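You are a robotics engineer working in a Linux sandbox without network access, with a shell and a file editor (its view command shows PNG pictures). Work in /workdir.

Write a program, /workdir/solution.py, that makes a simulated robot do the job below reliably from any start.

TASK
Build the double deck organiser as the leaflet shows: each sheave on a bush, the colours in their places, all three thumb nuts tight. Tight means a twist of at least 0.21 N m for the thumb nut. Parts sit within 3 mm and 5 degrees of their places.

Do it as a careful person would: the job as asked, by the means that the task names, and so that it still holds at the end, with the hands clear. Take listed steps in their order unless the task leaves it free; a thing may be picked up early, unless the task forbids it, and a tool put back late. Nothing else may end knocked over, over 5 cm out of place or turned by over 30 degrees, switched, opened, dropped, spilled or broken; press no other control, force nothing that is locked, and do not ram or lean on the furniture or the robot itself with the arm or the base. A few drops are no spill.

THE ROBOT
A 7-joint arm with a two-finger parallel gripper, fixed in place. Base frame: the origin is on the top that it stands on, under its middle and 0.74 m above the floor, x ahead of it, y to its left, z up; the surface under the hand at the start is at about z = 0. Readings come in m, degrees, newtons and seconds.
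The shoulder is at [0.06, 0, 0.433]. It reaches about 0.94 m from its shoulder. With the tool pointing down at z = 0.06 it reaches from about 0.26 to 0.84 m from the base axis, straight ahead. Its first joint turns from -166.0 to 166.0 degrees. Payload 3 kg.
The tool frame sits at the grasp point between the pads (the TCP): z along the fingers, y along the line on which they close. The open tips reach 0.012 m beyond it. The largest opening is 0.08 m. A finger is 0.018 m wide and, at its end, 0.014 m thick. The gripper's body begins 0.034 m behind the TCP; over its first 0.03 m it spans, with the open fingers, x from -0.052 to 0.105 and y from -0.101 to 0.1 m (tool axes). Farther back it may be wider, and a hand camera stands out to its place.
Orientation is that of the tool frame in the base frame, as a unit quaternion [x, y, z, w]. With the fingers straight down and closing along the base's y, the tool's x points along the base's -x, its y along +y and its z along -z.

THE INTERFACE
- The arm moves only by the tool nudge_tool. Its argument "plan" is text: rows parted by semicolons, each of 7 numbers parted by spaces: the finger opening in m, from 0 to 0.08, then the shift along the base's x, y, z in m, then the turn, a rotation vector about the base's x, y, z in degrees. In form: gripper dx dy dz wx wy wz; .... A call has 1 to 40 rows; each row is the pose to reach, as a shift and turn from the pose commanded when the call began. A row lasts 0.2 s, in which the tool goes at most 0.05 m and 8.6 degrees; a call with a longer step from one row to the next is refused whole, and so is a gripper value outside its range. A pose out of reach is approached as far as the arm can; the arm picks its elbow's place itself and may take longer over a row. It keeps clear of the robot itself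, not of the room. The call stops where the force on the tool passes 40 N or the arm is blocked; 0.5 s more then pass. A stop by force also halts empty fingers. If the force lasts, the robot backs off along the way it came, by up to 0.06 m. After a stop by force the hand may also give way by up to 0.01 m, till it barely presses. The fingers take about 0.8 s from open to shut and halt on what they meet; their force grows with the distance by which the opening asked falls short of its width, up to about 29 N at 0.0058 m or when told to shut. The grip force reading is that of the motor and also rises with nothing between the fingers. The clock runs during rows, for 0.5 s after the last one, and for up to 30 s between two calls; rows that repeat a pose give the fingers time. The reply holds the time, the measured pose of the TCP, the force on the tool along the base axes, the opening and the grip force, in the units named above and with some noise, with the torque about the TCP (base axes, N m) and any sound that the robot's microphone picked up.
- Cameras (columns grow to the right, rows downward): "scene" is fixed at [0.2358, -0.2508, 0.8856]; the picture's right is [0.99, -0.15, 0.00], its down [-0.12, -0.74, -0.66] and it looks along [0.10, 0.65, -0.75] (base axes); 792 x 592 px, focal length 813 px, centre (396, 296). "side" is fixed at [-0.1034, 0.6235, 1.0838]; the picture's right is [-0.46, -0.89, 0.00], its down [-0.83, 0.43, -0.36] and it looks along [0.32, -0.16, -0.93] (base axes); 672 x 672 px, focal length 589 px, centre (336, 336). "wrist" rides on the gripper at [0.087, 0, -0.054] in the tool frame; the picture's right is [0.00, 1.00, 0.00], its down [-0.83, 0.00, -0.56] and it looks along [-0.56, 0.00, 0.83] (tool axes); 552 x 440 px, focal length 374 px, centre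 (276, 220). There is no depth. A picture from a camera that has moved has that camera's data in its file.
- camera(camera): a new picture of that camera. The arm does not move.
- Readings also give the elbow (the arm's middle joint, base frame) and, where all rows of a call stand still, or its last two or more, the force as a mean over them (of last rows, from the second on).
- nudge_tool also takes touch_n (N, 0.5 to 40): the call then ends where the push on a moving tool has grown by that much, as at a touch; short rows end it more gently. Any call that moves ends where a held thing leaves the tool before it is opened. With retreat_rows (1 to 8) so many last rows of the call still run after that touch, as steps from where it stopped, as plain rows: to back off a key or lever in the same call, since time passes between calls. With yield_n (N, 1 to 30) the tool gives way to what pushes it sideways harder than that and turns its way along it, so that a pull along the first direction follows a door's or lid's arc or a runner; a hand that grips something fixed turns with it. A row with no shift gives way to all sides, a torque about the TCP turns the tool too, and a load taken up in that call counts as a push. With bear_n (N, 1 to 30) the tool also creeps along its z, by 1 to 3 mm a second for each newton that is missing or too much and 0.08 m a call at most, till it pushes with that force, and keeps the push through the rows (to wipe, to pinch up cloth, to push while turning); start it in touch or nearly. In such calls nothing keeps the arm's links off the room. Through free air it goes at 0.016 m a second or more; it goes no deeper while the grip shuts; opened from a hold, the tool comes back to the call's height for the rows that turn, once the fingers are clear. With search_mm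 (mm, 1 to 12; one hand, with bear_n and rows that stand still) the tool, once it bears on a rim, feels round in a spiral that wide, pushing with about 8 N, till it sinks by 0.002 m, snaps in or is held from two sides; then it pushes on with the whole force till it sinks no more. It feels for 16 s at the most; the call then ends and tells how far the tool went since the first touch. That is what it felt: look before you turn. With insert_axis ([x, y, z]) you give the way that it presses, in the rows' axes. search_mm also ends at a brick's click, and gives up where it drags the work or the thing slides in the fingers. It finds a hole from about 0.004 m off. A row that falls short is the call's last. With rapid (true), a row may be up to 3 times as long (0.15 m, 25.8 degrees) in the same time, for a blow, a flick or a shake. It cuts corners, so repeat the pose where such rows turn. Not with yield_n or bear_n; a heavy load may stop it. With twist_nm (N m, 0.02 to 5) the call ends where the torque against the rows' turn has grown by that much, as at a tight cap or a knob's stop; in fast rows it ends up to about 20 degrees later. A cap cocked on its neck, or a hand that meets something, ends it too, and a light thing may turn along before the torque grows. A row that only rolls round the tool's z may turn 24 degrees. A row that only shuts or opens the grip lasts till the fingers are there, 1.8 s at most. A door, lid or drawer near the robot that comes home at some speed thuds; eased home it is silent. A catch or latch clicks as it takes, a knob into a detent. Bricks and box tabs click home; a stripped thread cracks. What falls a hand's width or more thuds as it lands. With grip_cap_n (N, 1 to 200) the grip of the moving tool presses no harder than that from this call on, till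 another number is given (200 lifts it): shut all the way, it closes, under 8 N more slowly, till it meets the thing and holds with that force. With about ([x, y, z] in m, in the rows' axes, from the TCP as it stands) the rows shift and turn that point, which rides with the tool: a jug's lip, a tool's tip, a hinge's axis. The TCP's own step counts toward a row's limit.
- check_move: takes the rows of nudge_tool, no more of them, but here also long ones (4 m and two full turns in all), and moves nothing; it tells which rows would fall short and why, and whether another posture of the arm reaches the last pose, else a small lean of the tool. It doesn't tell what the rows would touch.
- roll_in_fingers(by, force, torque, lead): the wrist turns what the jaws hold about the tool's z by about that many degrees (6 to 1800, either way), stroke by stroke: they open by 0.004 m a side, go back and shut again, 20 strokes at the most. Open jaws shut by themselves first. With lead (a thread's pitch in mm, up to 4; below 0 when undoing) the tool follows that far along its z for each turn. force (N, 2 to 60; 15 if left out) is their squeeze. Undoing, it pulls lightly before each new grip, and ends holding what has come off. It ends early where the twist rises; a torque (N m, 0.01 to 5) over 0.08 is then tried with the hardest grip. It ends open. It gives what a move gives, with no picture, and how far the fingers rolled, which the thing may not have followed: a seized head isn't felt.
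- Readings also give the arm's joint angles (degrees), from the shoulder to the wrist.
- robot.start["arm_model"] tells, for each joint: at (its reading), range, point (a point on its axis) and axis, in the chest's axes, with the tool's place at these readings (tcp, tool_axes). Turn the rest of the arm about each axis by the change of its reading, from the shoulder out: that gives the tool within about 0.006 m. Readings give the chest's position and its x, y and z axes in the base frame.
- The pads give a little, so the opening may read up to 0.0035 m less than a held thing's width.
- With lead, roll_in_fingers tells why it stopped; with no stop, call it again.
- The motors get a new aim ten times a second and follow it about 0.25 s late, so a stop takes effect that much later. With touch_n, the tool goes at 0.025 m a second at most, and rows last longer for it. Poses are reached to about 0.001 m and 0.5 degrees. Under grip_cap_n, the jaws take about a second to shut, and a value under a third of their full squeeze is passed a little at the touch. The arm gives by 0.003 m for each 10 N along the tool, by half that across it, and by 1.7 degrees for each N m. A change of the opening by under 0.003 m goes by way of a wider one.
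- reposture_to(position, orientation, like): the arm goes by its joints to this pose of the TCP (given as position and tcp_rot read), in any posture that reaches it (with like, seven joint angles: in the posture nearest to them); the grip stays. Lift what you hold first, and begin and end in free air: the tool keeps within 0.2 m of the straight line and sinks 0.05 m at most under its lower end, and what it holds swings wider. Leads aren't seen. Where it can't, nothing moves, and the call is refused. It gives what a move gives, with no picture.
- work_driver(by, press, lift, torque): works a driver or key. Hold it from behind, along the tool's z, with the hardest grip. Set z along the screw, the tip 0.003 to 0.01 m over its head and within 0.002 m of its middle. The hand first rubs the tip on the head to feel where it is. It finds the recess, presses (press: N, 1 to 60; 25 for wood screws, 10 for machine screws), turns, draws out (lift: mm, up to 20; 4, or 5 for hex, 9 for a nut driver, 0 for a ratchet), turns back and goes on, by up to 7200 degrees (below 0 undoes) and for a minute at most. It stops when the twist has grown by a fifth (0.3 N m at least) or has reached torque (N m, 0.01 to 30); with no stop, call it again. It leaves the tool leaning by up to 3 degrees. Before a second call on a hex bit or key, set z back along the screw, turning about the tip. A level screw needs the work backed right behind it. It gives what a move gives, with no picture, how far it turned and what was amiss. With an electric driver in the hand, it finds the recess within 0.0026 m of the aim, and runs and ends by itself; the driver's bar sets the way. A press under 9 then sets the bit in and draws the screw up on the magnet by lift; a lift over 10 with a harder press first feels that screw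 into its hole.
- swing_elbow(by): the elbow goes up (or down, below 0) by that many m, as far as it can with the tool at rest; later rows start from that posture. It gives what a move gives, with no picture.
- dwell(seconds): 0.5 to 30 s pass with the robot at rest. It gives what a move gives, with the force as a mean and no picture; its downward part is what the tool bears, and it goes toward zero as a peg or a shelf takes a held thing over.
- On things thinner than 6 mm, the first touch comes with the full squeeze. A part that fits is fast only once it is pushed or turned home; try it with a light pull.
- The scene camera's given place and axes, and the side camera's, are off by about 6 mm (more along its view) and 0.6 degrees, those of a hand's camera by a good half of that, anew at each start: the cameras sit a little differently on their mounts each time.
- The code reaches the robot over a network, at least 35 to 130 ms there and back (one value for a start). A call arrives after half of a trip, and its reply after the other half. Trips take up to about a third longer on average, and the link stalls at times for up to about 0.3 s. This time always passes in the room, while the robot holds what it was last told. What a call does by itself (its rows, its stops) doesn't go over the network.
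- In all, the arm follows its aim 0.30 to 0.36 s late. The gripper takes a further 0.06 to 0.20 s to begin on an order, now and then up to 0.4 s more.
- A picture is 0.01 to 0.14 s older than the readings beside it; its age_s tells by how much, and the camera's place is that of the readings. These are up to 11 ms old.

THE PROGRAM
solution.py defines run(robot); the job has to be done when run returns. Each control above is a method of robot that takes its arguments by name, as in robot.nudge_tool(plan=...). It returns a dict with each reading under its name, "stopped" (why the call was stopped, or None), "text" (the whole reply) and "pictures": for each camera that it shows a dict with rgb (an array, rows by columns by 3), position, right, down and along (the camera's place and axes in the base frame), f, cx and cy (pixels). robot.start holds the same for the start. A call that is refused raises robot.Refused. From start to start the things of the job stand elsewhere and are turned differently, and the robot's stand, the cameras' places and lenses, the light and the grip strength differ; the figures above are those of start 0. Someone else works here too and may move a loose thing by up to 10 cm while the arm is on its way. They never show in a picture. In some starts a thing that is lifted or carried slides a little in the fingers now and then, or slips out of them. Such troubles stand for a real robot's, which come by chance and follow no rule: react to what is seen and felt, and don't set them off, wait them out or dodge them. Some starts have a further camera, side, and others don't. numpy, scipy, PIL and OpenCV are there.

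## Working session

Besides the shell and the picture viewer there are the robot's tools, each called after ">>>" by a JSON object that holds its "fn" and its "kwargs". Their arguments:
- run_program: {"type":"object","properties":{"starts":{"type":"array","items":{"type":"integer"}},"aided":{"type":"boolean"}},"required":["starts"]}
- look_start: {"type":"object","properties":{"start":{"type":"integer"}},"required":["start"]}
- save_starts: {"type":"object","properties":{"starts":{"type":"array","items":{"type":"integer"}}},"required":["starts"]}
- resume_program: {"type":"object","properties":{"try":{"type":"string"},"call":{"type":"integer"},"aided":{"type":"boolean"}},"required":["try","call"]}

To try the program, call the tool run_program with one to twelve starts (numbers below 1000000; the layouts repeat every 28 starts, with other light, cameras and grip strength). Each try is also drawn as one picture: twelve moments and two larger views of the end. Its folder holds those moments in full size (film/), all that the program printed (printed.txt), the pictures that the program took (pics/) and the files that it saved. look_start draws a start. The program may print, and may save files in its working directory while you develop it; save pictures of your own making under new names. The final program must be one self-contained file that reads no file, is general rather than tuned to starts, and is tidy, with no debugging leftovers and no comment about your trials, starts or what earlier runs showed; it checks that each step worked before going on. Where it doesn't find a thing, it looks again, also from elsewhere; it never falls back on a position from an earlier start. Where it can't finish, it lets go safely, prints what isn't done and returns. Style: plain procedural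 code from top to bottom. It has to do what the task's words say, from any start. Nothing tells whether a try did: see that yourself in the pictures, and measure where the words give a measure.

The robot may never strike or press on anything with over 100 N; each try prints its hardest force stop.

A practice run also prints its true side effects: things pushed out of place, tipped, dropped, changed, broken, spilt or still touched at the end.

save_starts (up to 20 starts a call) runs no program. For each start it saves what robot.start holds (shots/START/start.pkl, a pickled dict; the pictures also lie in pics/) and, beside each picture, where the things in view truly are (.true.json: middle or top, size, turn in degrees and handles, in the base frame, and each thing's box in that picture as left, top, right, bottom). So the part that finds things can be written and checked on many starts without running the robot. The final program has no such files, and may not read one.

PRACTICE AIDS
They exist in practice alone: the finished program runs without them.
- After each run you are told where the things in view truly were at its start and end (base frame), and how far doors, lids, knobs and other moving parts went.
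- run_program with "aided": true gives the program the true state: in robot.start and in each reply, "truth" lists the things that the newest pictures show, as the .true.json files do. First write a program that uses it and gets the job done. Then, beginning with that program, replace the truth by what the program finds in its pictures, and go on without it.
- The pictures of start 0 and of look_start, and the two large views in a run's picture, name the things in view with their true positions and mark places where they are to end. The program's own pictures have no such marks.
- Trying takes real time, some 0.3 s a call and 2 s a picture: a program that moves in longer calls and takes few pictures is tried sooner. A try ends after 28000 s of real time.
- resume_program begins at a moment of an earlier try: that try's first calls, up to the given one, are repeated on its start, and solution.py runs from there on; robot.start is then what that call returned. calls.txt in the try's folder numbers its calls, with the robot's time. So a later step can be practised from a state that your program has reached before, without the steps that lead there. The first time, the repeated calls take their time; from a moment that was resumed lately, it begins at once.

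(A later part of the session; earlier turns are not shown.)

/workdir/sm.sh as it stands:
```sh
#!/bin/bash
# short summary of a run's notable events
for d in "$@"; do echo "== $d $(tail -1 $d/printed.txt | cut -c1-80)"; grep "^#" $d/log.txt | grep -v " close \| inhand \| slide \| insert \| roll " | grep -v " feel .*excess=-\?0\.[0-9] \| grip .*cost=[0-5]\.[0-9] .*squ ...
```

>>> {"fn": "run_program", "kwargs": {"starts": [0,1,5,14,15,19], "aided": true}}

```text
start 0: the program ran to its end; ended at 1351 s after 584 calls; force stops 0; side effects: none; picture: runs/025_start0/film.png
truly, at the start (base frame, m): axle bush middle [0.061, 0.574, 0.008], turned 21.0 degrees; red sheave middle [0.236, 0.342, 0.007], turned -104.0 degrees; axle bush middle [0.335, 0.692, 0.008], turned -141.0 degrees; white sheave middle [0.529, 0.153, 0.007], turned 35.0 degrees; axle bush middle [0.436, 0.439, 0.008], turned 156.0 degrees; green sheave middle [0.065, 0.437, 0.007], turned 167.0 degrees; middle plate middle [0.19, 0.501, 0.017], turned -90.0 degrees; axle bush middle [0.39, 0.678, 0.008], turned 3.0 degrees; yellow sheave middle [0.226, 0.195, 0.007], turned -13.0 degrees; axle bush middle [0.205, 0.664, 0.008], turned 20.0 degrees; blue sheave middle [0.337, 0.225, 0.007], turned 124.0 degrees; axle bush middle [0.396, 0.627, 0.008], turned -69.0 degrees; black sheave middle [0.14, 0.304, 0.007], turned -123.0 degrees; cover plate middle [0.264, 0.5, 0.017], turned -90.0 degrees; thumb nut middle [0.284, 0.668, 0.008], turned 70.0 degrees; thumb nut middle [0.413, 0.251, 0.008], turned -103.0 degrees
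truly, at the end (base frame, m): axle bush middle [0.061, 0.574, 0.008], turned 21.0 degrees; red sheave middle [0.376, 0.487, 0.029], turned -104.0 degrees; axle bush middle [0.335, 0.692, 0.008], turned -141.0 degrees; white sheave middle [0.375, 0.425, 0.029], turned 53.0 degrees; axle bush middle [0.375, 0.487, 0.03], turned -114.0 degrees; green sheave middle [0.376, 0.363, 0.029], turned 168.0 degrees; middle plate middle [0.299, 0.443, 0.012], turned -93.0 degrees; axle bush middle [0.375, 0.363, 0.03], turned -12.0 degrees; yellow sheave middle [0.226, 0.195, 0.007], turned -13.0 degrees; axle bush middle [0.205, 0.664, 0.008], turned 20.0 degrees; blue sheave middle [0.337, 0.225, 0.007], turned 124.0 degrees; axle bush middle [0.375, 0.425, 0.03], turned -92.0 degrees; black sheave middle [0.14, 0.304, 0.007], turned -123.0 degrees; cover plate middle [0.26, 0.501, 0.017], turned -94.0 degrees; thumb nut middle [0.284, 0.668, 0.008], turned 70.0 degrees; thumb nut middle [0.413, 0.251, 0.008], turned -103.0 degrees
the bush left the fingers
the white sheave left the fingers
the middle plate left the fingers
not done: middle plate, bush, bush, bush, yellow sheave, blue sheave, black sheave, cover plate, nut, nut, nut

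start 1: the program ran to its end; ended at 1555 s after 621 calls; force stops 0; side effects: none; picture: runs/025_start1/film.png
truly, at the start (base frame, m): axle bush middle [0.03, 0.427, 0.008], turned -16.0 degrees; red sheave middle [0.085, 0.32, 0.007], turned 130.0 degrees; axle bush middle [0.124, 0.539, 0.008], turned -1.0 degrees; white sheave middle [0.246, 0.279, 0.007], turned 9.0 degrees; axle bush middle [0.414, 0.254, 0.008], turned 2.0 degrees; green sheave middle [0.17, 0.244, 0.007], turned -68.0 degrees; middle plate middle [0.188, 0.425, 0.017], turned -90.0 degrees; axle bush middle [0.021, 0.545, 0.008], turned -73.0 degrees; yellow sheave middle [0.272, 0.158, 0.007], turned -90.0 degrees; axle bush middle [0.09, 0.404, 0.008], turned -51.0 degrees; blue sheave middle [0.321, 0.243, 0.007], turned 14.0 degrees; axle bush middle [0.27, 0.55, 0.008], turned 123.0 degrees; black sheave middle [0.531, 0.132, 0.007], turned 81.0 degrees; cover plate middle [0.262, 0.425, 0.017], turned -90.0 degrees; thumb nut middle [0.395, 0.644, 0.008], turned -132.0 degrees; thumb nut middle [0.092, 0.676, 0.008], turned 96.0 degrees
truly, at the end (base frame, m): axle bush middle [0.375, 0.425, 0.05], turned -15.0 degrees; red sheave middle [0.375, 0.487, 0.029], turned 175.0 degrees; axle bush middle [0.375, 0.363, 0.029], turned -72.0 degrees; white sheave middle [0.375, 0.424, 0.029], turned 9.0 degrees; green sheave middle [0.375, 0.364, 0.029], turned -23.0 degrees; middle plate middle [0.375, 0.424, 0.04], turned -90.0 degrees; axle bush middle [0.375, 0.363, 0.05], turned -73.0 degrees; yellow sheave middle [0.376, 0.488, 0.05], turned -72.0 degrees; axle bush middle [0.375, 0.487, 0.05], turned -51.0 degrees; blue sheave middle [0.375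, 0.424, 0.05], turned 4.0 degrees; axle bush middle [0.375, 0.487, 0.03], turned 118.0 degrees; black sheave middle [0.374, 0.363, 0.05], turned 105.0 degrees; cover plate middle [0.375, 0.426, 0.061], turned -90.0 degrees; thumb nut middle [0.375, 0.425, 0.071], turned -28.0 degrees; thumb nut middle [0.375, 0.363, 0.071], turned 74.0 degrees; thumb nut middle [0.375, 0.487, 0.071], turned 72.0 degrees
the bush left the fingers
the yellow sheave left the fingers
the organiser is built and its nuts are tight

start 5: the program ran to its end; ended at 1417 s after 575 calls; force stops 0; side effects: none; picture: runs/025_start5/film.png
truly, at the start (base frame, m): axle bush middle [0.108, 0.496, 0.008], turned 95.0 degrees; red sheave middle [0.177, 0.234, 0.007], turned -88.0 degrees; axle bush middle [0.266, 0.534, 0.008], turned 113.0 degrees; white sheave middle [0.449, 0.101, 0.007], turned -51.0 degrees; axle bush middle [0.449, 0.278, 0.008], turned -92.0 degrees; green sheave middle [0.304, 0.222, 0.007], turned -121.0 degrees; middle plate middle [0.188, 0.375, 0.017], turned -90.0 degrees; axle bush middle [0.295, 0.659, 0.008], turned -99.0 degrees; yellow sheave middle [0.29, 0.121, 0.007], turned 169.0 degrees; axle bush middle [0.347, 0.557, 0.008], turned -83.0 degrees; blue sheave middle [0.392, 0.182, 0.007], turned 105.0 degrees; axle bush middle [0.475, 0.633, 0.008], turned -72.0 degrees; black sheave middle [0.055, 0.402, 0.007], turned -51.0 degrees; cover plate middle [0.262, 0.375, 0.017], turned -90.0 degrees; thumb nut middle [0.397, 0.54, 0.008], turned -25.0 degrees; thumb nut middle [0.439, 0.414, 0.008], turned 173.0 degrees
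truly, at the end (base frame, m): axle bush middle [0.375, 0.375, 0.05], turned 95.0 degrees; red sheave middle [0.375, 0.437, 0.029], turned -30.0 degrees; white sheave middle [0.375, 0.376, 0.029], turned -40.0 degrees; axle bush middle [0.375, 0.437, 0.03], turned 2.0 degrees; green sheave middle [0.375, 0.314, 0.029], turned -121.0 degrees; middle plate middle [0.375, 0.375, 0.04], turned -90.0 degrees; axle bush middle [0.375, 0.313, 0.05], turned 146.0 degrees; yellow sheave middle [0.375, 0.437, 0.05], turned -93.0 degrees; axle bush middle [0.375, 0.375, 0.03], turned -113.0 degrees; blue sheave middle [0.374, 0.376, 0.05], turned 130.0 degrees; axle bush middle [0.375, 0.437, 0.05], turned -77.0 degrees; black sheave middle [0.375, 0.312, 0.05], turned -51.0 degrees; cover plate middle [0.375, 0.376, 0.061], turned -90.0 degrees; thumb nut middle [0.375, 0.375, 0.071], turned -175.0 degrees; thumb nut middle [0.375, 0.437, 0.071], turned -119.0 degrees; thumb nut middle [0.375, 0.313, 0.071], turned 41.0 degrees
the organiser is built and its nuts are tight

start 14: the program ran to its end; ended at 1399 s after 552 calls; force stops 0; side effects: none; picture: runs/025_start14/film.png
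truly, at the start (base frame, m): axle bush middle [0.239, 0.664, 0.008], turned 20.0 degrees; red sheave middle [0.121, 0.386, 0.007], turned 4.0 degrees; axle bush middle [0.136, 0.509, 0.008], turned 29.0 degrees; white sheave middle [0.514, 0.136, 0.007], turned 93.0 degrees; axle bush middle [0.034, 0.493, 0.008], turned -137.0 degrees; green sheave middle [0.247, 0.187, 0.007], turned -145.0 degrees; middle plate middle [0.207, 0.416, 0.017], turned -95.0 degrees; axle bush middle [0.205, 0.588, 0.008], turned 179.0 degrees; yellow sheave middle [0.402, 0.151, 0.007], turned 75.0 degrees; axle bush middle [0.185, 0.55, 0.008], turned -18.0 degrees; blue sheave middle [0.395, 0.233, 0.007], turned -179.0 degrees; axle bush middle [0.295, 0.566, 0.008], turned 72.0 degrees; black sheave middle [0.201, 0.275, 0.007], turned -85.0 degrees; cover plate middle [0.281, 0.409, 0.017], turned -95.0 degrees; thumb nut middle [0.148, 0.613, 0.008], turned 48.0 degrees; thumb nut middle [0.421, 0.679, 0.008], turned 113.0 degrees
truly, at the end (base frame, m): axle bush middle [0.375, 0.425, 0.05], turned 17.0 degrees; red sheave middle [0.375, 0.487, 0.029], turned -52.0 degrees; axle bush middle [0.375, 0.487, 0.05], turned 83.0 degrees; white sheave middle [0.376, 0.426, 0.029], turned -123.0 degrees; axle bush middle [0.375, 0.363, 0.05], turned -135.0 degrees; green sheave middle [0.376, 0.363, 0.029], turned -6.0 degrees; middle plate middle [0.375, 0.425, 0.04], turned -90.0 degrees; axle bush middle [0.375, 0.363, 0.029], turned 180.0 degrees; yellow sheave middle [0.375, 0.487, 0.05], turned -51.0 degrees; axle bush middle [0.375, 0.425, 0.029], turned -18.0 degrees; blue sheave middle [0.375, 0.425, 0.05], turned -154.0 degrees; axle bush middle [0.375, 0.487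, 0.029], turned 68.0 degrees; black sheave middle [0.374, 0.364, 0.05], turned 143.0 degrees; cover plate middle [0.375, 0.425, 0.061], turned -91.0 degrees; thumb nut middle [0.375, 0.363, 0.071], turned 20.0 degrees; thumb nut middle [0.375, 0.425, 0.071], turned 86.0 degrees
the organiser is built and its nuts are tight

start 15: the program ran to its end; ended at 1399 s after 16771 calls; force stops 0; side effects: none; picture: runs/025_start15/film.png
truly, at the start (base frame, m): axle bush middle [0.802, 0.189, 0.008], turned 85.0 degrees; red sheave middle [0.434, -0.204, 0.007], turned -26.0 degrees; axle bush middle [0.633, 0.319, 0.008], turned 176.0 degrees; white sheave middle [0.367, -0.111, 0.007], turned 128.0 degrees; axle bush middle [0.579, 0.121, 0.008], turned 60.0 degrees; green sheave middle [0.337, 0.029, 0.007], turned 148.0 degrees; middle plate middle [0.433, 0.167, 0.017], turned -135.0 degrees; axle bush middle [0.649, 0.196, 0.008], turned 101.0 degrees; yellow sheave middle [0.266, -0.037, 0.007], turned -122.0 degrees; axle bush middle [0.42, -0.004, 0.008], turned 86.0 degrees; blue sheave middle [0.294, 0.191, 0.007], turned 88.0 degrees; axle bush middle [0.696, 0.291, 0.008], turned -124.0 degrees; black sheave middle [0.523, 0.296, 0.007], turned 88.0 degrees; cover plate middle [0.486, 0.115, 0.017], turned -135.0 degrees; thumb nut middle [0.698, 0.216, 0.008], turned -154.0 degrees; thumb nut middle [0.481, 0.361, 0.008], turned 130.0 degrees
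truly, at the end (base frame, m): axle bush middle [0.802, 0.189, 0.008], turned 85.0 degrees; red sheave middle [0.434, -0.204, 0.007], turned -26.0 degrees; axle bush middle [0.633, 0.319, 0.008], turned 176.0 degrees; white sheave middle [0.367, -0.111, 0.007], turned 128.0 degrees; axle bush middle [0.61, 0.079, 0.03], turned -30.0 degrees; green sheave middle [0.337, 0.029, 0.007], turned 148.0 degrees; middle plate middle [0.433, 0.167, 0.017], turned -135.0 degrees; axle bush middle [0.649, 0.196, 0.008], turned 101.0 degrees; yellow sheave middle [0.266, -0.037, 0.007], turned -122.0 degrees; axle bush middle [0.386, 0.046, 0.008], turned 96.0 degrees; blue sheave middle [0.294, 0.191, 0.007], turned 88.0 degrees; axle bush middle [0.696, 0.291, 0.008], turned -124.0 degrees; black sheave middle [0.523, 0.296, 0.007], turned 88.0 degrees; cover plate middle [0.486, 0.115, 0.017], turned -135.0 degrees; thumb nut middle [0.698, 0.216, 0.008], turned -154.0 degrees; thumb nut middle [0.481, 0.361, 0.008], turned 130.0 degrees
not done: bush, bush, red sheave, white sheave, green sheave, middle plate, bush, bush, bush, yellow sheave, blue sheave, black sheave, cover plate, nut, nut, nut

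start 19: the program ran to its end; ended at 1498 s after 586 calls; force stops 0; side effects: none; picture: runs/025_start19/film.png
truly, at the start (base frame, m): axle bush middle [0.567, 0.407, 0.008], turned 11.0 degrees; red sheave middle [0.339, 0.042, 0.007], turned 124.0 degrees; axle bush middle [0.588, -0.031, 0.008], turned 8.0 degrees; white sheave middle [0.466, -0.253, 0.007], turned 71.0 degrees; axle bush middle [0.396, 0.384, 0.008], turned -156.0 degrees; green sheave middle [0.348, 0.269, 0.007], turned -76.0 degrees; middle plate middle [0.459, 0.184, 0.017], turned -133.0 degrees; axle bush middle [0.446, 0.332, 0.008], turned 13.0 degrees; yellow sheave middle [0.369, -0.103, 0.007], turned -126.0 degrees; axle bush middle [0.565, 0.261, 0.008], turned 116.0 degrees; blue sheave middle [0.428, -0.153, 0.007], turned 68.0 degrees; axle bush middle [0.674, 0.166, 0.008], turned -15.0 degrees; black sheave middle [0.25, 0.093, 0.007], turned 151.0 degrees; cover plate middle [0.513, 0.133, 0.017], turned -133.0 degrees; thumb nut middle [0.713, 0.203, 0.008], turned -91.0 degrees; thumb nut middle [0.748, 0.133, 0.008], turned 147.0 degrees
truly, at the end (base frame, m): axle bush middle [0.566, 0.035, 0.05], turned 1.0 degrees; red sheave middle [0.61, 0.079, 0.029], turned 124.0 degrees; axle bush middle [0.61, 0.079, 0.03], turned 94.0 degrees; white sheave middle [0.565, 0.035, 0.029], turned 91.0 degrees; axle bush middle [0.522, -0.009, 0.05], turned -156.0 degrees; green sheave middle [0.523, -0.009, 0.029], turned -11.0 degrees; middle plate middle [0.566, 0.035, 0.04], turned -135.0 degrees; axle bush middle [0.609, 0.079, 0.05], turned 13.0 degrees; yellow sheave middle [0.609, 0.08, 0.05], turned 24.0 degrees; axle bush middle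 [0.522, -0.009, 0.03], turned 116.0 degrees; blue sheave middle [0.566, 0.035, 0.05], turned 133.0 degrees; axle bush middle [0.565, 0.035, 0.03], turned -5.0 degrees; black sheave middle [0.522, -0.009, 0.05], turned 30.0 degrees; cover plate middle [0.566, 0.035, 0.061], turned -135.0 degrees; thumb nut middle [0.566, 0.035, 0.071], turned -60.0 degrees; thumb nut middle [0.61, 0.079, 0.071], turned -157.0 degrees
the organiser is built and its nuts are tight
```

```bash
cd /workdir; ./sm.sh runs/025_start0 runs/025_start15 | cut -c1-200 | head -90
```

```text
== runs/025_start0 not done: middle plate, bush, bush, bush, yellow sheave, blue sheave, black shea
#1 survey base=[ 0.3751 0.4251 90.0796] support=955 n=17
#11 LOSS bush pose=[ 0.396 0.626 0.1 120. 0. 0. ]
#12 search bush place=[0.396 0.626 0.008] (0.4440,0.6575,0.0075 t0 s0.71 err[ 0 -1 -1] T0)
#13 inspect bush n=3 exp=(0.4440,0.6575,0.0075 t0 s0.71 err[ 0 -1 -1] T0) seen=(0.4442,0.6581,0.0075 t0 s0.92 err[ 0 0 -1] T0)
#34 LOSS white sheave pose=[ 0.53 0.152 0.1 60.001 -0.157 -0.042]
#35 search white sheave place=[0.53 0.152 0.008] (0.5298,0.1535,0.0070 t0 s0.90 err[ 0 -1 0] T0)
#36 inspect white sheave n=3 exp=(0.5298,0.1535,0.0070 t0 s0.90 err[ 0 -1 0] T0) seen=(0.5299,0.1537,0.0070 t0 s0.98 err[0 0 0] T0)
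#51 LOSS middle plate pose=[ 0.374 0.425 0.11 89.838 0. 0. ]
#52 search middle plate place=[0.374 0.425 0.088] 
#53 search middle plate place=[0.374 0.425 0.088] (0.4552,0.4682,0.0284 t48 s0.73 err[156 25 16] T154) (0.4550,0.4235,0.0286 t48 s0.72 err[156 -19 17] T154) (0.4551,0.405
#54 inspect middle plate n=3 exp=(0.4552,0.4682,0.0284 t48 s0.73 err[156 25 16] T154) seen=(0.4666,0.4781,0.0178 t56 s0.76 err[168 35 6] T154)
#55 drag middle plate choice={'cost': (-0.824), 'pose': array([ 0.447, 0.522, 0.036, 15. , 0. , 6. ]), 'opening': (0.08), 'way': array([-0.022, -0.009, 0. ])}
#56 inspect middle plate n=3 exp=(0.4666,0.4781,0.0178 t56 s0.76 err[168 35 6] T154) seen=(0.4637,0.4842,0.0230 t68 s0.69 err[165 41 11] T154)
#57 drag middle plate choice={'cost': (-3.622), 'pose': array([ 0.44 , 0.526, 0.044, 20. , 0. , 6. ]), 'opening': (0.08), 'way': array([-0.022, -0.009, 0. ])}
#58 inspect middle plate n=3 exp=(0.4637,0.4842,0.0230 t68 s0.69 err[165 41 11] T154) seen=(0.4644,0.4930,0.0166 t62 s0.70 err[165 50 5] T154)
#59 drag middle plate choice={'cost': (-2.097), 'pose': array([ 0.443, 0.542, 0.041, 15. , 6. , 6. ]), 'opening': (0.08), 'way': array([-0.022, -0.009, 0. ])}
#60 inspect middle plate n=3 exp=(0.4644,0.4930,0.0166 t62 s0.70 err[165 50 5] T154) seen=(0.4644,0.4971,0.0213 t67 s0.70 err[165 54 9] T154)
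#61 drag middle plate choice={'cost': (-3.513), 'pose': array([ 0.445, 0.54 , 0.042, 15. , 0. , 6. ]), 'opening': (0.08), 'way': array([-0.022, -0.009, 0. ])}
#62 inspect middle plate n=3 exp=(0.4644,0.4971,0.0213 t67 s0.70 err[165 54 9] T154) seen=(0.4570,0.4604,0.0399 t70 s0.70 err[158 17 28] T154)
#63 drag middle plate choice={'cost': (-3.437), 'pose': array([0.457, 0.46 , 0.06 , 0. , 0. , 0. ]), 'opening': (0.0), 'way': array([-0.009, -0.022, 0. ])}
#64 inspect middle plate n=3 exp=(0.4570,0.4604,0.0399 t70 s0.70 err[158 17 28] T154) seen=(0.4513,0.4766,0.0368 t52 s0.55 err[152 34 25] T154)
#65 drag middle plate choice={'cost': (-1.986), 'pose': array([ 0.451, 0.477, 0.054, 15. , 0. , 0. ]), 'opening': (0.0), 'way': array([-0.009, -0.022, 0. ])}
#66 inspect middle plate n=3 exp=(0.4513,0.4766,0.0368 t52 s0.55 err[152 34 25] T154) seen=(0.4595,0.5054,0.0255 t52 s0.48 err[160 62 14] T154)
#67 drag middle plate choice={'cost': (-2.762), 'pose': array([ 0.443, 0.55 , 0.042, 20. , 0. , 0. ]), 'opening': (0.08), 'way': array([-0.017, -0.017, 0. ])}
#68 inspect middle plate n=3 exp=(0.4595,0.5054,0.0255 t52 s0.48 err[160 62 14] T154) seen=(0.4640,0.4987,0.0165 t61 s0.71 err[165 56 5] T154)
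#69 drag middle plate choice={'cost': (-1.815), 'pose': array([ 0.443, 0.547, 0.041, 15. , 6. , 6. ]), 'opening': (0.08), 'way': array([-0.017, -0.017, 0. ])}
#70 inspect middle plate n=3 exp=(0.4640,0.4987,0.0165 t61 s0.71 err[165 56 5] T154) seen=(0.4652,0.4975,0.0147 t62 s0.69 err[166 54 3] T154)
#71 drag middle plate choice={'cost': (-0.55), 'pose': array([ 0.441, 0.532, 0.025, 25. , -12. , 6. ]), 'opening': (0.08), 'way': array([-0.022, 0.009, 0. ])}
#72 inspect middle plate n=3 exp=(0.4436,0.5061,0.0147 t62 s0.69 err[145 63 3] T154) seen=(0.4594,0.5070,0.0189 t53 s0.73 err[160 64 7] T154)
#73 drag middle plate choice={'cost': (-2.55), 'pose': array([ 0.436, 0.548, 0.037, 20. , 0. , 6. ]), 'opening': (0.08), 'way': array([-0.017, -0.017, 0. ])}
#74 inspect middle plate n=3 exp=(0.4594,0.5070,0.0189 t53 s0.73 err[160 64 7] T154) seen=(0.4638,0.4776,0.0214 t66 s0.72 err[165 35 9] T154)
#75 drag middle plate choice={'cost': (-2.936), 'pose': array([ 0.448, 0.522, 0.041, 20. , 0. , 0. ]), 'opening': (0.08), 'way': array([-0.022, -0.009, 0. ])}
#76 inspect middle plate n=3 exp=(0.4638,0.4776,0.0214 t66 s0.72 err[165 35 9] T154) seen=(0.4653,0.4811,0.0196 t67 s0.71 err[166 38 8] T154)
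#77 drag middle plate choice={'cost': (-2.952), 'pose': array([ 0.442, 0.523, 0.04 , 20. , 0. , 6. ]), 'opening': (0.08), 'way': array([-0.022, -0.009, 0. ])}
#78 inspect middle plate n=3 exp=(0.4653,0.4811,0.0196 t67 s0.71 err[166 38 8] T154) seen=(0.4641,0.4867,0.0224 t67 s0.70 err[165 44 10] T154)
#79 drag middle plate choice={'cost': (-3.601), 'pose': array([ 0.445, 0.53 , 0.043, 15. , 0. , 6. ]), 'opening': (0.08), 'way': array([-0.022, -0.009, 0. ])}
#80 inspect middle plate n=3 exp=(0.4641,0.4867,0.0224 t67 s0.70 err[165 44 10] T154) seen=(0.4644,0.4780,0.0209 t67 s0.71 err[165 35 9] T154)
#81 drag middle plate choice={'cost': (-3.322), 'pose': array([ 0.452, 0.523, 0.041, 15. , 0. , 0. ]), 'opening': (0.08), 'way': array([-0.022, -0.009, 0. ])}
#82 inspect middle plate n=3 exp=(0.4644,0.4780,0.0209 t67 s0.71 err[165 35 9] T154) seen=(0.4642,0.4898,0.0214 t67 s0.72 err[165 47 9] T154)
#83 drag middle plate choice={'cost': (-3.308), 'pose': array([ 0.445, 0.533, 0.042, 15. , 0. , 6. ]), 'opening': (0.08), 'way': array([-0.017, -0.017, 0. ])}
#84 inspect middle plate n=3 exp=(0.4642,0.4898,0.0214 t67 s0.72 err[165 47 9] T154) seen=(0.4649,0.4864,0.0204 t67 s0.71 err[166 43 8] T154)
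#85 drag middle plate choice={'cost': (-3.475), 'pose': array([ 0.453, 0.532, 0.04 , 15. , 0. , 0. ]), 'opening': (0.08), 'way': array([-0.022, -0.009, 0. ])}
#86 inspect middle plate n=3 exp=(0.4649,0.4864,0.0204 t67 s0.71 err[166 43 8] T154) seen=(0.4645,0.4786,0.0210 t67 s0.71 err[165 36 9] T154)
#87 drag middle plate choice={'cost': (-3.486), 'pose': array([ 0.452, 0.524, 0.041, 15. , 0. , 0. ]), 'opening': (0.08), 'way': array([-0.022, -0.009, 0. ])}
#88 inspect middle plate n=3 exp=(0.4645,0.4786,0.0210 t67 s0.71 err[165 36 9] T154) seen=(0.4647,0.4697,0.0205 t68 s0.71 err[166 27 9] T154)
#89 drag middle plate choice={'cost': (-3.126), 'pose': array([ 0.444, 0.518, 0.047, 15. , 6. , 6. ]), 'opening': (0.08), 'way': array([-0.017, -0.017, 0. ])}
#90 inspect middle plate n=3 exp=(0.4647,0.4697,0.0205 t68 s0.71 err[166 27 9] T154) seen=(0.4641,0.4717,0.0215 t67 s0.71 err[165 29 9] T154)
#91 drag middle plate choice={'cost': (-3.711), 'pose': array([ 0.445, 0.515, 0.042, 15. , 0. , 6. ]), 'opening': (0.08), 'way': array([-0.017, -0.017, 0. ])}
== runs/025_start15 not done: bush, bush, red sheave, white sheave, green sheave, middle plate, bush
#1 survey base=[ 0.5656 0.0355 44.9837] support=949 n=17
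#11 inspect bush n=3 exp=(0.4192,-0.0044,0.0075 t0 s0.87 err[ 33 -50 -1] T0) seen=-
#12 search bush place=[ 0.419 -0.004 0.008] (0.3857,0.0470,0.0075 t0 s0.81 err[ 0 1 -1] T0)
#13 inspect bush n=3 exp=(0.3857,0.0470,0.0075 t0 s0.81 err[ 0 1 -1] T0) seen=(0.3858,0.0464,0.0075 t0 s0.97 err[ 0 0 -1] T0)
#14 drag bush choice=None
#15 inspect bush n=0 exp=(0.3858,0.0464,0.0075 t0 s0.97 err[ 0 0 -1] T0) seen=-
#16 inspect bush n=0 exp=(0.6483,0.1957,0.0075 t0 s0.76 err[-1 0 -1] T0) seen=-
#17 inspect bush n=0 exp=(0.8003,0.1891,0.0075 t0 s0.63 err[-2 0 -1] T0) seen=-
```

```bash
cd /workdir; ./sm.sh runs/025_start1 runs/025_start5 runs/025_start14 runs/025_start19 | head -70; grep -h "^#.* twist" runs/025_start*/log.txt | sed 's/stopped=stopped in row/row/; s/: the torque.*one//' | cut -c1-80
```

```text
== runs/025_start1 the organiser is built and its nuts are tight
#1 survey base=[ 0.3752 0.4249 90.0494] support=950 n=17
#17 LOSS bush pose=[ 0.283 0.454 0.106 92.268 -0.168 -0.321]
#18 search bush place=[0.283 0.454 0.028] 
#19 search bush place=[0.283 0.454 0.028] (0.1883,0.5059,0.0278 t0 s0.78 err[0 0 0] T0) (0.0946,0.3988,0.0209 t43 s0.57 err[ 5 -5 13] T0)
#20 inspect bush n=3 exp=(0.1883,0.5059,0.0278 t0 s0.78 err[0 0 0] T0) seen=(0.1881,0.5063,0.0271 t0 s0.72 err[ 0 0 -1] T0)
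#21 grip bush cost=6.7 width=0.02 opening=0.032 square=True pose=[ 0.1881 0.5063 0.0376 150.5734 -0. 0. ]
#39 grip green sheave cost=4.2 width=0.05 opening=0.062 square=False pose=[ 0.1701 0.2453 0.0172 95. -0. 18. ]
#40 setdown choice={'cost': (0.311), 'pose': array([ 0.087, 0.484, 0.018, 90. , 0. , 18. ])} lean=18
#41 inspect green sheave n=3 exp=(0.0863,0.4826,0.0072 t0 s0.72 err[0 0 0] T0) seen=(0.0862,0.4821,0.0070 t0 s0.74 err[ 0 -1 0] T0)
#74 LOSS yellow sheave pose=[ 0.273 0.162 0.1 85.38 -0.246 0.071]
#75 search yellow sheave place=[0.273 0.162 0.008] (0.2625,0.1550,0.0070 t0 s0.87 err[0 0 0] T0)
#76 inspect yellow sheave n=3 exp=(0.2625,0.1550,0.0070 t0 s0.87 err[0 0 0] T0) seen=(0.2621,0.1546,0.0070 t0 s0.96 err[0 0 0] T0)
#77 grip yellow sheave cost=4.6 width=0.05 opening=0.062 square=False pose=[ 0.2623 0.1565 0.0172 84.5299 -0. 18. ]
#78 inspect yellow sheave n=3 exp=(0.2621,0.1546,0.0070 t0 s0.96 err[-89 -3 0] T0) seen=-
#79 search yellow sheave place=[0.262 0.155 0.008] (0.3511,0.1574,0.0070 t0 s0.90 err[ 0 -1 0] T0)
#80 inspect yellow sheave n=3 exp=(0.3511,0.1574,0.0070 t0 s0.90 err[ 0 -1 0] T0) seen=(0.3517,0.1575,0.0070 t0 s0.98 err[1 0 0] T0)
#100 grip cover plate cost=8.0 width=0.04 opening=0.052 square=True pose=[ 0.2623 0.4249 0.0255 90. -0. 0. ]
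#106 inspect nut n=3 exp=(0.2541,0.6068,0.0075 t0 s0.70 err[-141 -37 -1] T0) seen=(0.2538,0.6063,0.0075 t0 s0.66 err[-141 -38 -1] T0)
#117 inspect nut n=3 exp=(0.3955,0.6443,0.0075 t0 s0.66 err[ 1 0 -1] T0) seen=(0.3952,0.6437,0.0075 t0 s0.56 err[ 0 0 -1] T0)
#125 twist before=-0.01 turned=-32.0 stopped=None after=0.29
== runs/025_start5 the organiser is built and its nuts are tight
#1 survey base=[ 0.3746 0.3749 89.9954] support=951 n=17
#21 grip red sheave cost=4.9 width=0.05 opening=0.062 square=False pose=[ 0.1772 0.235 0.0172 90. -0. 18. ]
#22 setdown choice={'cost': (0.277), 'pose': array([ 0.229, 0.538, 0.019, 90. , 0. , 18. ])} lean=18
#23 inspect red sheave n=3 exp=(0.2286,0.5372,0.0070 t0 s0.76 err[ 0 -1 0] T0) seen=(0.2280,0.5373,0.0070 t0 s0.96 err[-1 -1 0] T0)
#60 grip bush cost=4.6 width=0.02 opening=0.032 square=False pose=[ 0.2944 0.6555 0.0177 90. -0. -25. ]
#61 setdown choice={'cost': (0.782), 'pose': array([ 0.185, 0.513, 0.019, 50. , 0. , -25. ])} lean=-25
#62 inspect bush n=3 exp=(0.1863,0.5149,0.0073 t0 s0.76 err[-1 0 -1] T0) seen=(0.1862,0.5149,0.0075 t0 s0.93 err[-1 0 -1] T0)
#71 setdown choice={'cost': (-0.66), 'pose': array([ 0.296, 0.194, 0.016, 50. , 0. , 0. ])} lean=0
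#72 inspect yellow sheave n=2 exp=(0.2989,0.1973,0.0070 t0 s0.90 err[0 0 0] T0) seen=(0.2984,0.1970,0.0070 t0 s1.02 err[-1 0 0] T0)
#91 grip cover plate cost=8.0 width=0.04 opening=0.052 square=True pose=[ 0.2615 0.3748 0.0255 89.8 -0. 0. ]
#97 inspect nut n=3 exp=(0.4390,0.4143,0.0075 t0 s0.67 err[ 0 0 -1] T0) seen=(0.4391,0.4141,0.0075 t0 s0.49 err[ 0 0 -1] T0)
== runs/025_start14 the organiser is built and its nuts are tight
#1 survey base=[ 0.3748 0.4253 90.0236] support=955 n=17
#46 inspect bush n=3 exp=(0.1356,0.5084,0.0075 t0 s0.87 err[16 75 -1] T0) seen=-
#47 search bush place=[0.136 0.508 0.008] (0.1196,0.4338,0.0075 t0 s0.75 err[ 0 1 -1] T0)
#48 inspect bush n=3 exp=(0.1196,0.4338,0.0075 t0 s0.75 err[ 0 1 -1] T0) seen=(0.1197,0.4332,0.0075 t0 s0.93 err[ 0 0 -1] T0)
#67 grip yellow sheave cost=4.9 width=0.05 opening=0.062 square=False pose=[ 0.4018 0.1522 0.0172 95. -0. 18. ]
#68 setdown choice={'cost': (-0.18), 'pose': array([ 0.299, 0.245, 0.019, 90. , 0. , 18. ])} lean=18
#69 inspect yellow sheave n=3 exp=(0.2989,0.2429,0.0067 t0 s0.86 err[ 0 -1 0] T0) seen=(0.2988,0.2433,0.0070 t0 s0.98 err[ 0 -1 0] T0)
#82 inspect black sheave n=3 exp=(0.2011,0.2749,0.0070 t0 s0.76 err[0 0 0] T0) seen=(0.2013,0.2753,0.0070 t0 s0.90 err[0 0 0] T0)
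#89 grip cover plate cost=11.1 width=0.04 opening=0.08 square=True pose=[ 0.2626 0.3986 0.0255 84.5 -0. 0. ]
#102 twist before=-0.05 turned=-32.0 stopped=None after=0.1
#103 twist before=-0.12 turned=-32.0 stopped=None after=0.12
#125 twist before=-0.06 turned=-32.0 stopped=None after=0.03
== runs/025_start19 the organiser is built and its nuts are tight
#1 survey base=[ 0.5658 0.035 45.0475] support=937 n=17
#35 inspect green sheave n=3 exp=(0.3480,0.2691,0.0070 t0 s0.68 err[ 12 -76 0] T0) seen=-
#36 search green sheave place=[0.348 0.269 0.008] (0.3359,0.3446,0.0070 t0 s0.72 err[0 0 0] T0)
#37 inspect green sheave n=3 exp=(0.3359,0.3446,0.0070 t0 s0.72 err[0 0 0] T0) seen=(0.3358,0.3448,0.0070 t0 s0.81 err[0 0 0] T0)
#81 inspect black sheave n=3 exp=(0.2498,0.0928,0.0070 t0 s0.68 err[0 0 0] T0) seen=(0.2496,0.0919,0.0070 t0 s0.81 err[ 0 -1 0] T0)
#88 grip cover plate cost=10.0 width=0.04 opening=0.063 square=True pose=[ 0.5069 0.1388 0.0255 46.8 -0. 0. ]
#94 inspect nut n=3 exp=(0.7486,0.1325,0.0075 t0 s0.61 err[ 1 -1 -1] T0) seen=(0.7481,0.1321,0.0075 t0 s0.51 err[ 0 -1 -1] T0)
#105 inspect nut n=3 exp=(0.7132,0.2031,0.0075 t0 s0.66 err[ 0 0 -1] T0) seen=(0.7130,0.2029,0.0075 t0 s0.58 err[ 0 0 -1] T0)
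#112 twist before=-0.01 turned=-32.0 stopped=None after=-0.01
#113 twist before=-0.02 turned=-32.0 stopped=None after=0.02
#114 twist before=-0.03 turned=-32.0 stopped=None after=0.02
#115 twist before=-0.05 turned=-32.0 stopped=None after=-0.01
#116 twist before=0.0 turned=-32.0 stopped=None after=0.04
#120 inspect nut n=3 exp=(0.5484,0.3303,0.0075 t0 s0.62 err[-62 251 -64] T0) seen=(0.5480,0.3302,0.0075 t0 s0.56 err[-62 251 -64] T0)
#113 roll rolled=202.0 stopped=the twist at the wrist rose to the torque asked f
#114 twist before=0.06 turned=-20.18 row 27 after=0.03
#124 roll rolled=181.0 stopped=the twist at the wrist rose to the torque asked f
#125 twist before=-0.01 turned=-32.0 stopped=None after=0.29
#126 twist before=0.09 turned=-1.1 row 4 after=-0.08
#135 roll rolled=182.0 stopped=the twist at the wrist rose to the torque asked f
#136 twist before=0.03 turned=-19.13 row 26 after=0.09
#101 roll rolled=203.0 stopped=the twist at the wrist rose to the torque asked f
#102 twist before=-0.05 turned=-32.0 stopped=None after=0.1
#103 twist before=-0.12 turned=-32.0 stopped=None after=0.12
#104 twist before=-0.07 turned=-14.57 row 20 after=0.0
#113 roll rolled=182.0 stopped=the twist at the wrist rose to the torque asked f
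#114 twist before=0.0 turned=-10.02 row 15 after=-0.07
#124 roll rolled=181.0 stopped=the twist at the wrist rose to the torque asked f
#125 twist before=-0.06 turned=-32.0 stopped=None after=0.03
#126 twist before=0.0 turned=-12.54 row 18 after=0.0
#101 roll rolled=181.0 stopped=the twist at the wrist rose to the torque asked f
#102 twist before=-0.01 turned=-24.07 row 32 after=-0.14
#112 twist before=-0.01 turned=-32.0 stopped=None after=-0.01
#113 twist before=-0.02 turned=-32.0 stopped=None after=0.02
#114 twist before=-0.03 turned=-32.0 stopped=None after=0.02
#115 twist before=-0.05 turned=-32.0 stopped=None after=-0.01
#116 twist before=0.0 turned=-32.0 stopped=None after=0.04
#117 twist before=0.0 turned=-23.34 row 32 after=-0.1
#127 roll rolled=181.0 stopped=the twist at the wrist rose to the torque asked f
#128 twist before=-0.03 turned=-25.41 row 34 after=-0.2
#104 roll rolled=181.0 stopped=the twist at the wrist rose to the torque asked f
#105 twist before=0.03 turned=-9.19 row 13 after=0.05
#114 roll rolled=134.0 stopped=the twist at the wrist rose to the torque asked f
#115 twist before=0.05 turned=-1.78 row 4 after=-0.06
#124 roll rolled=181.0 stopped=the twist at the wrist rose to the torque asked f
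#125 twist before=0.0 turned=-20.29 row 27 after=-0.09
```

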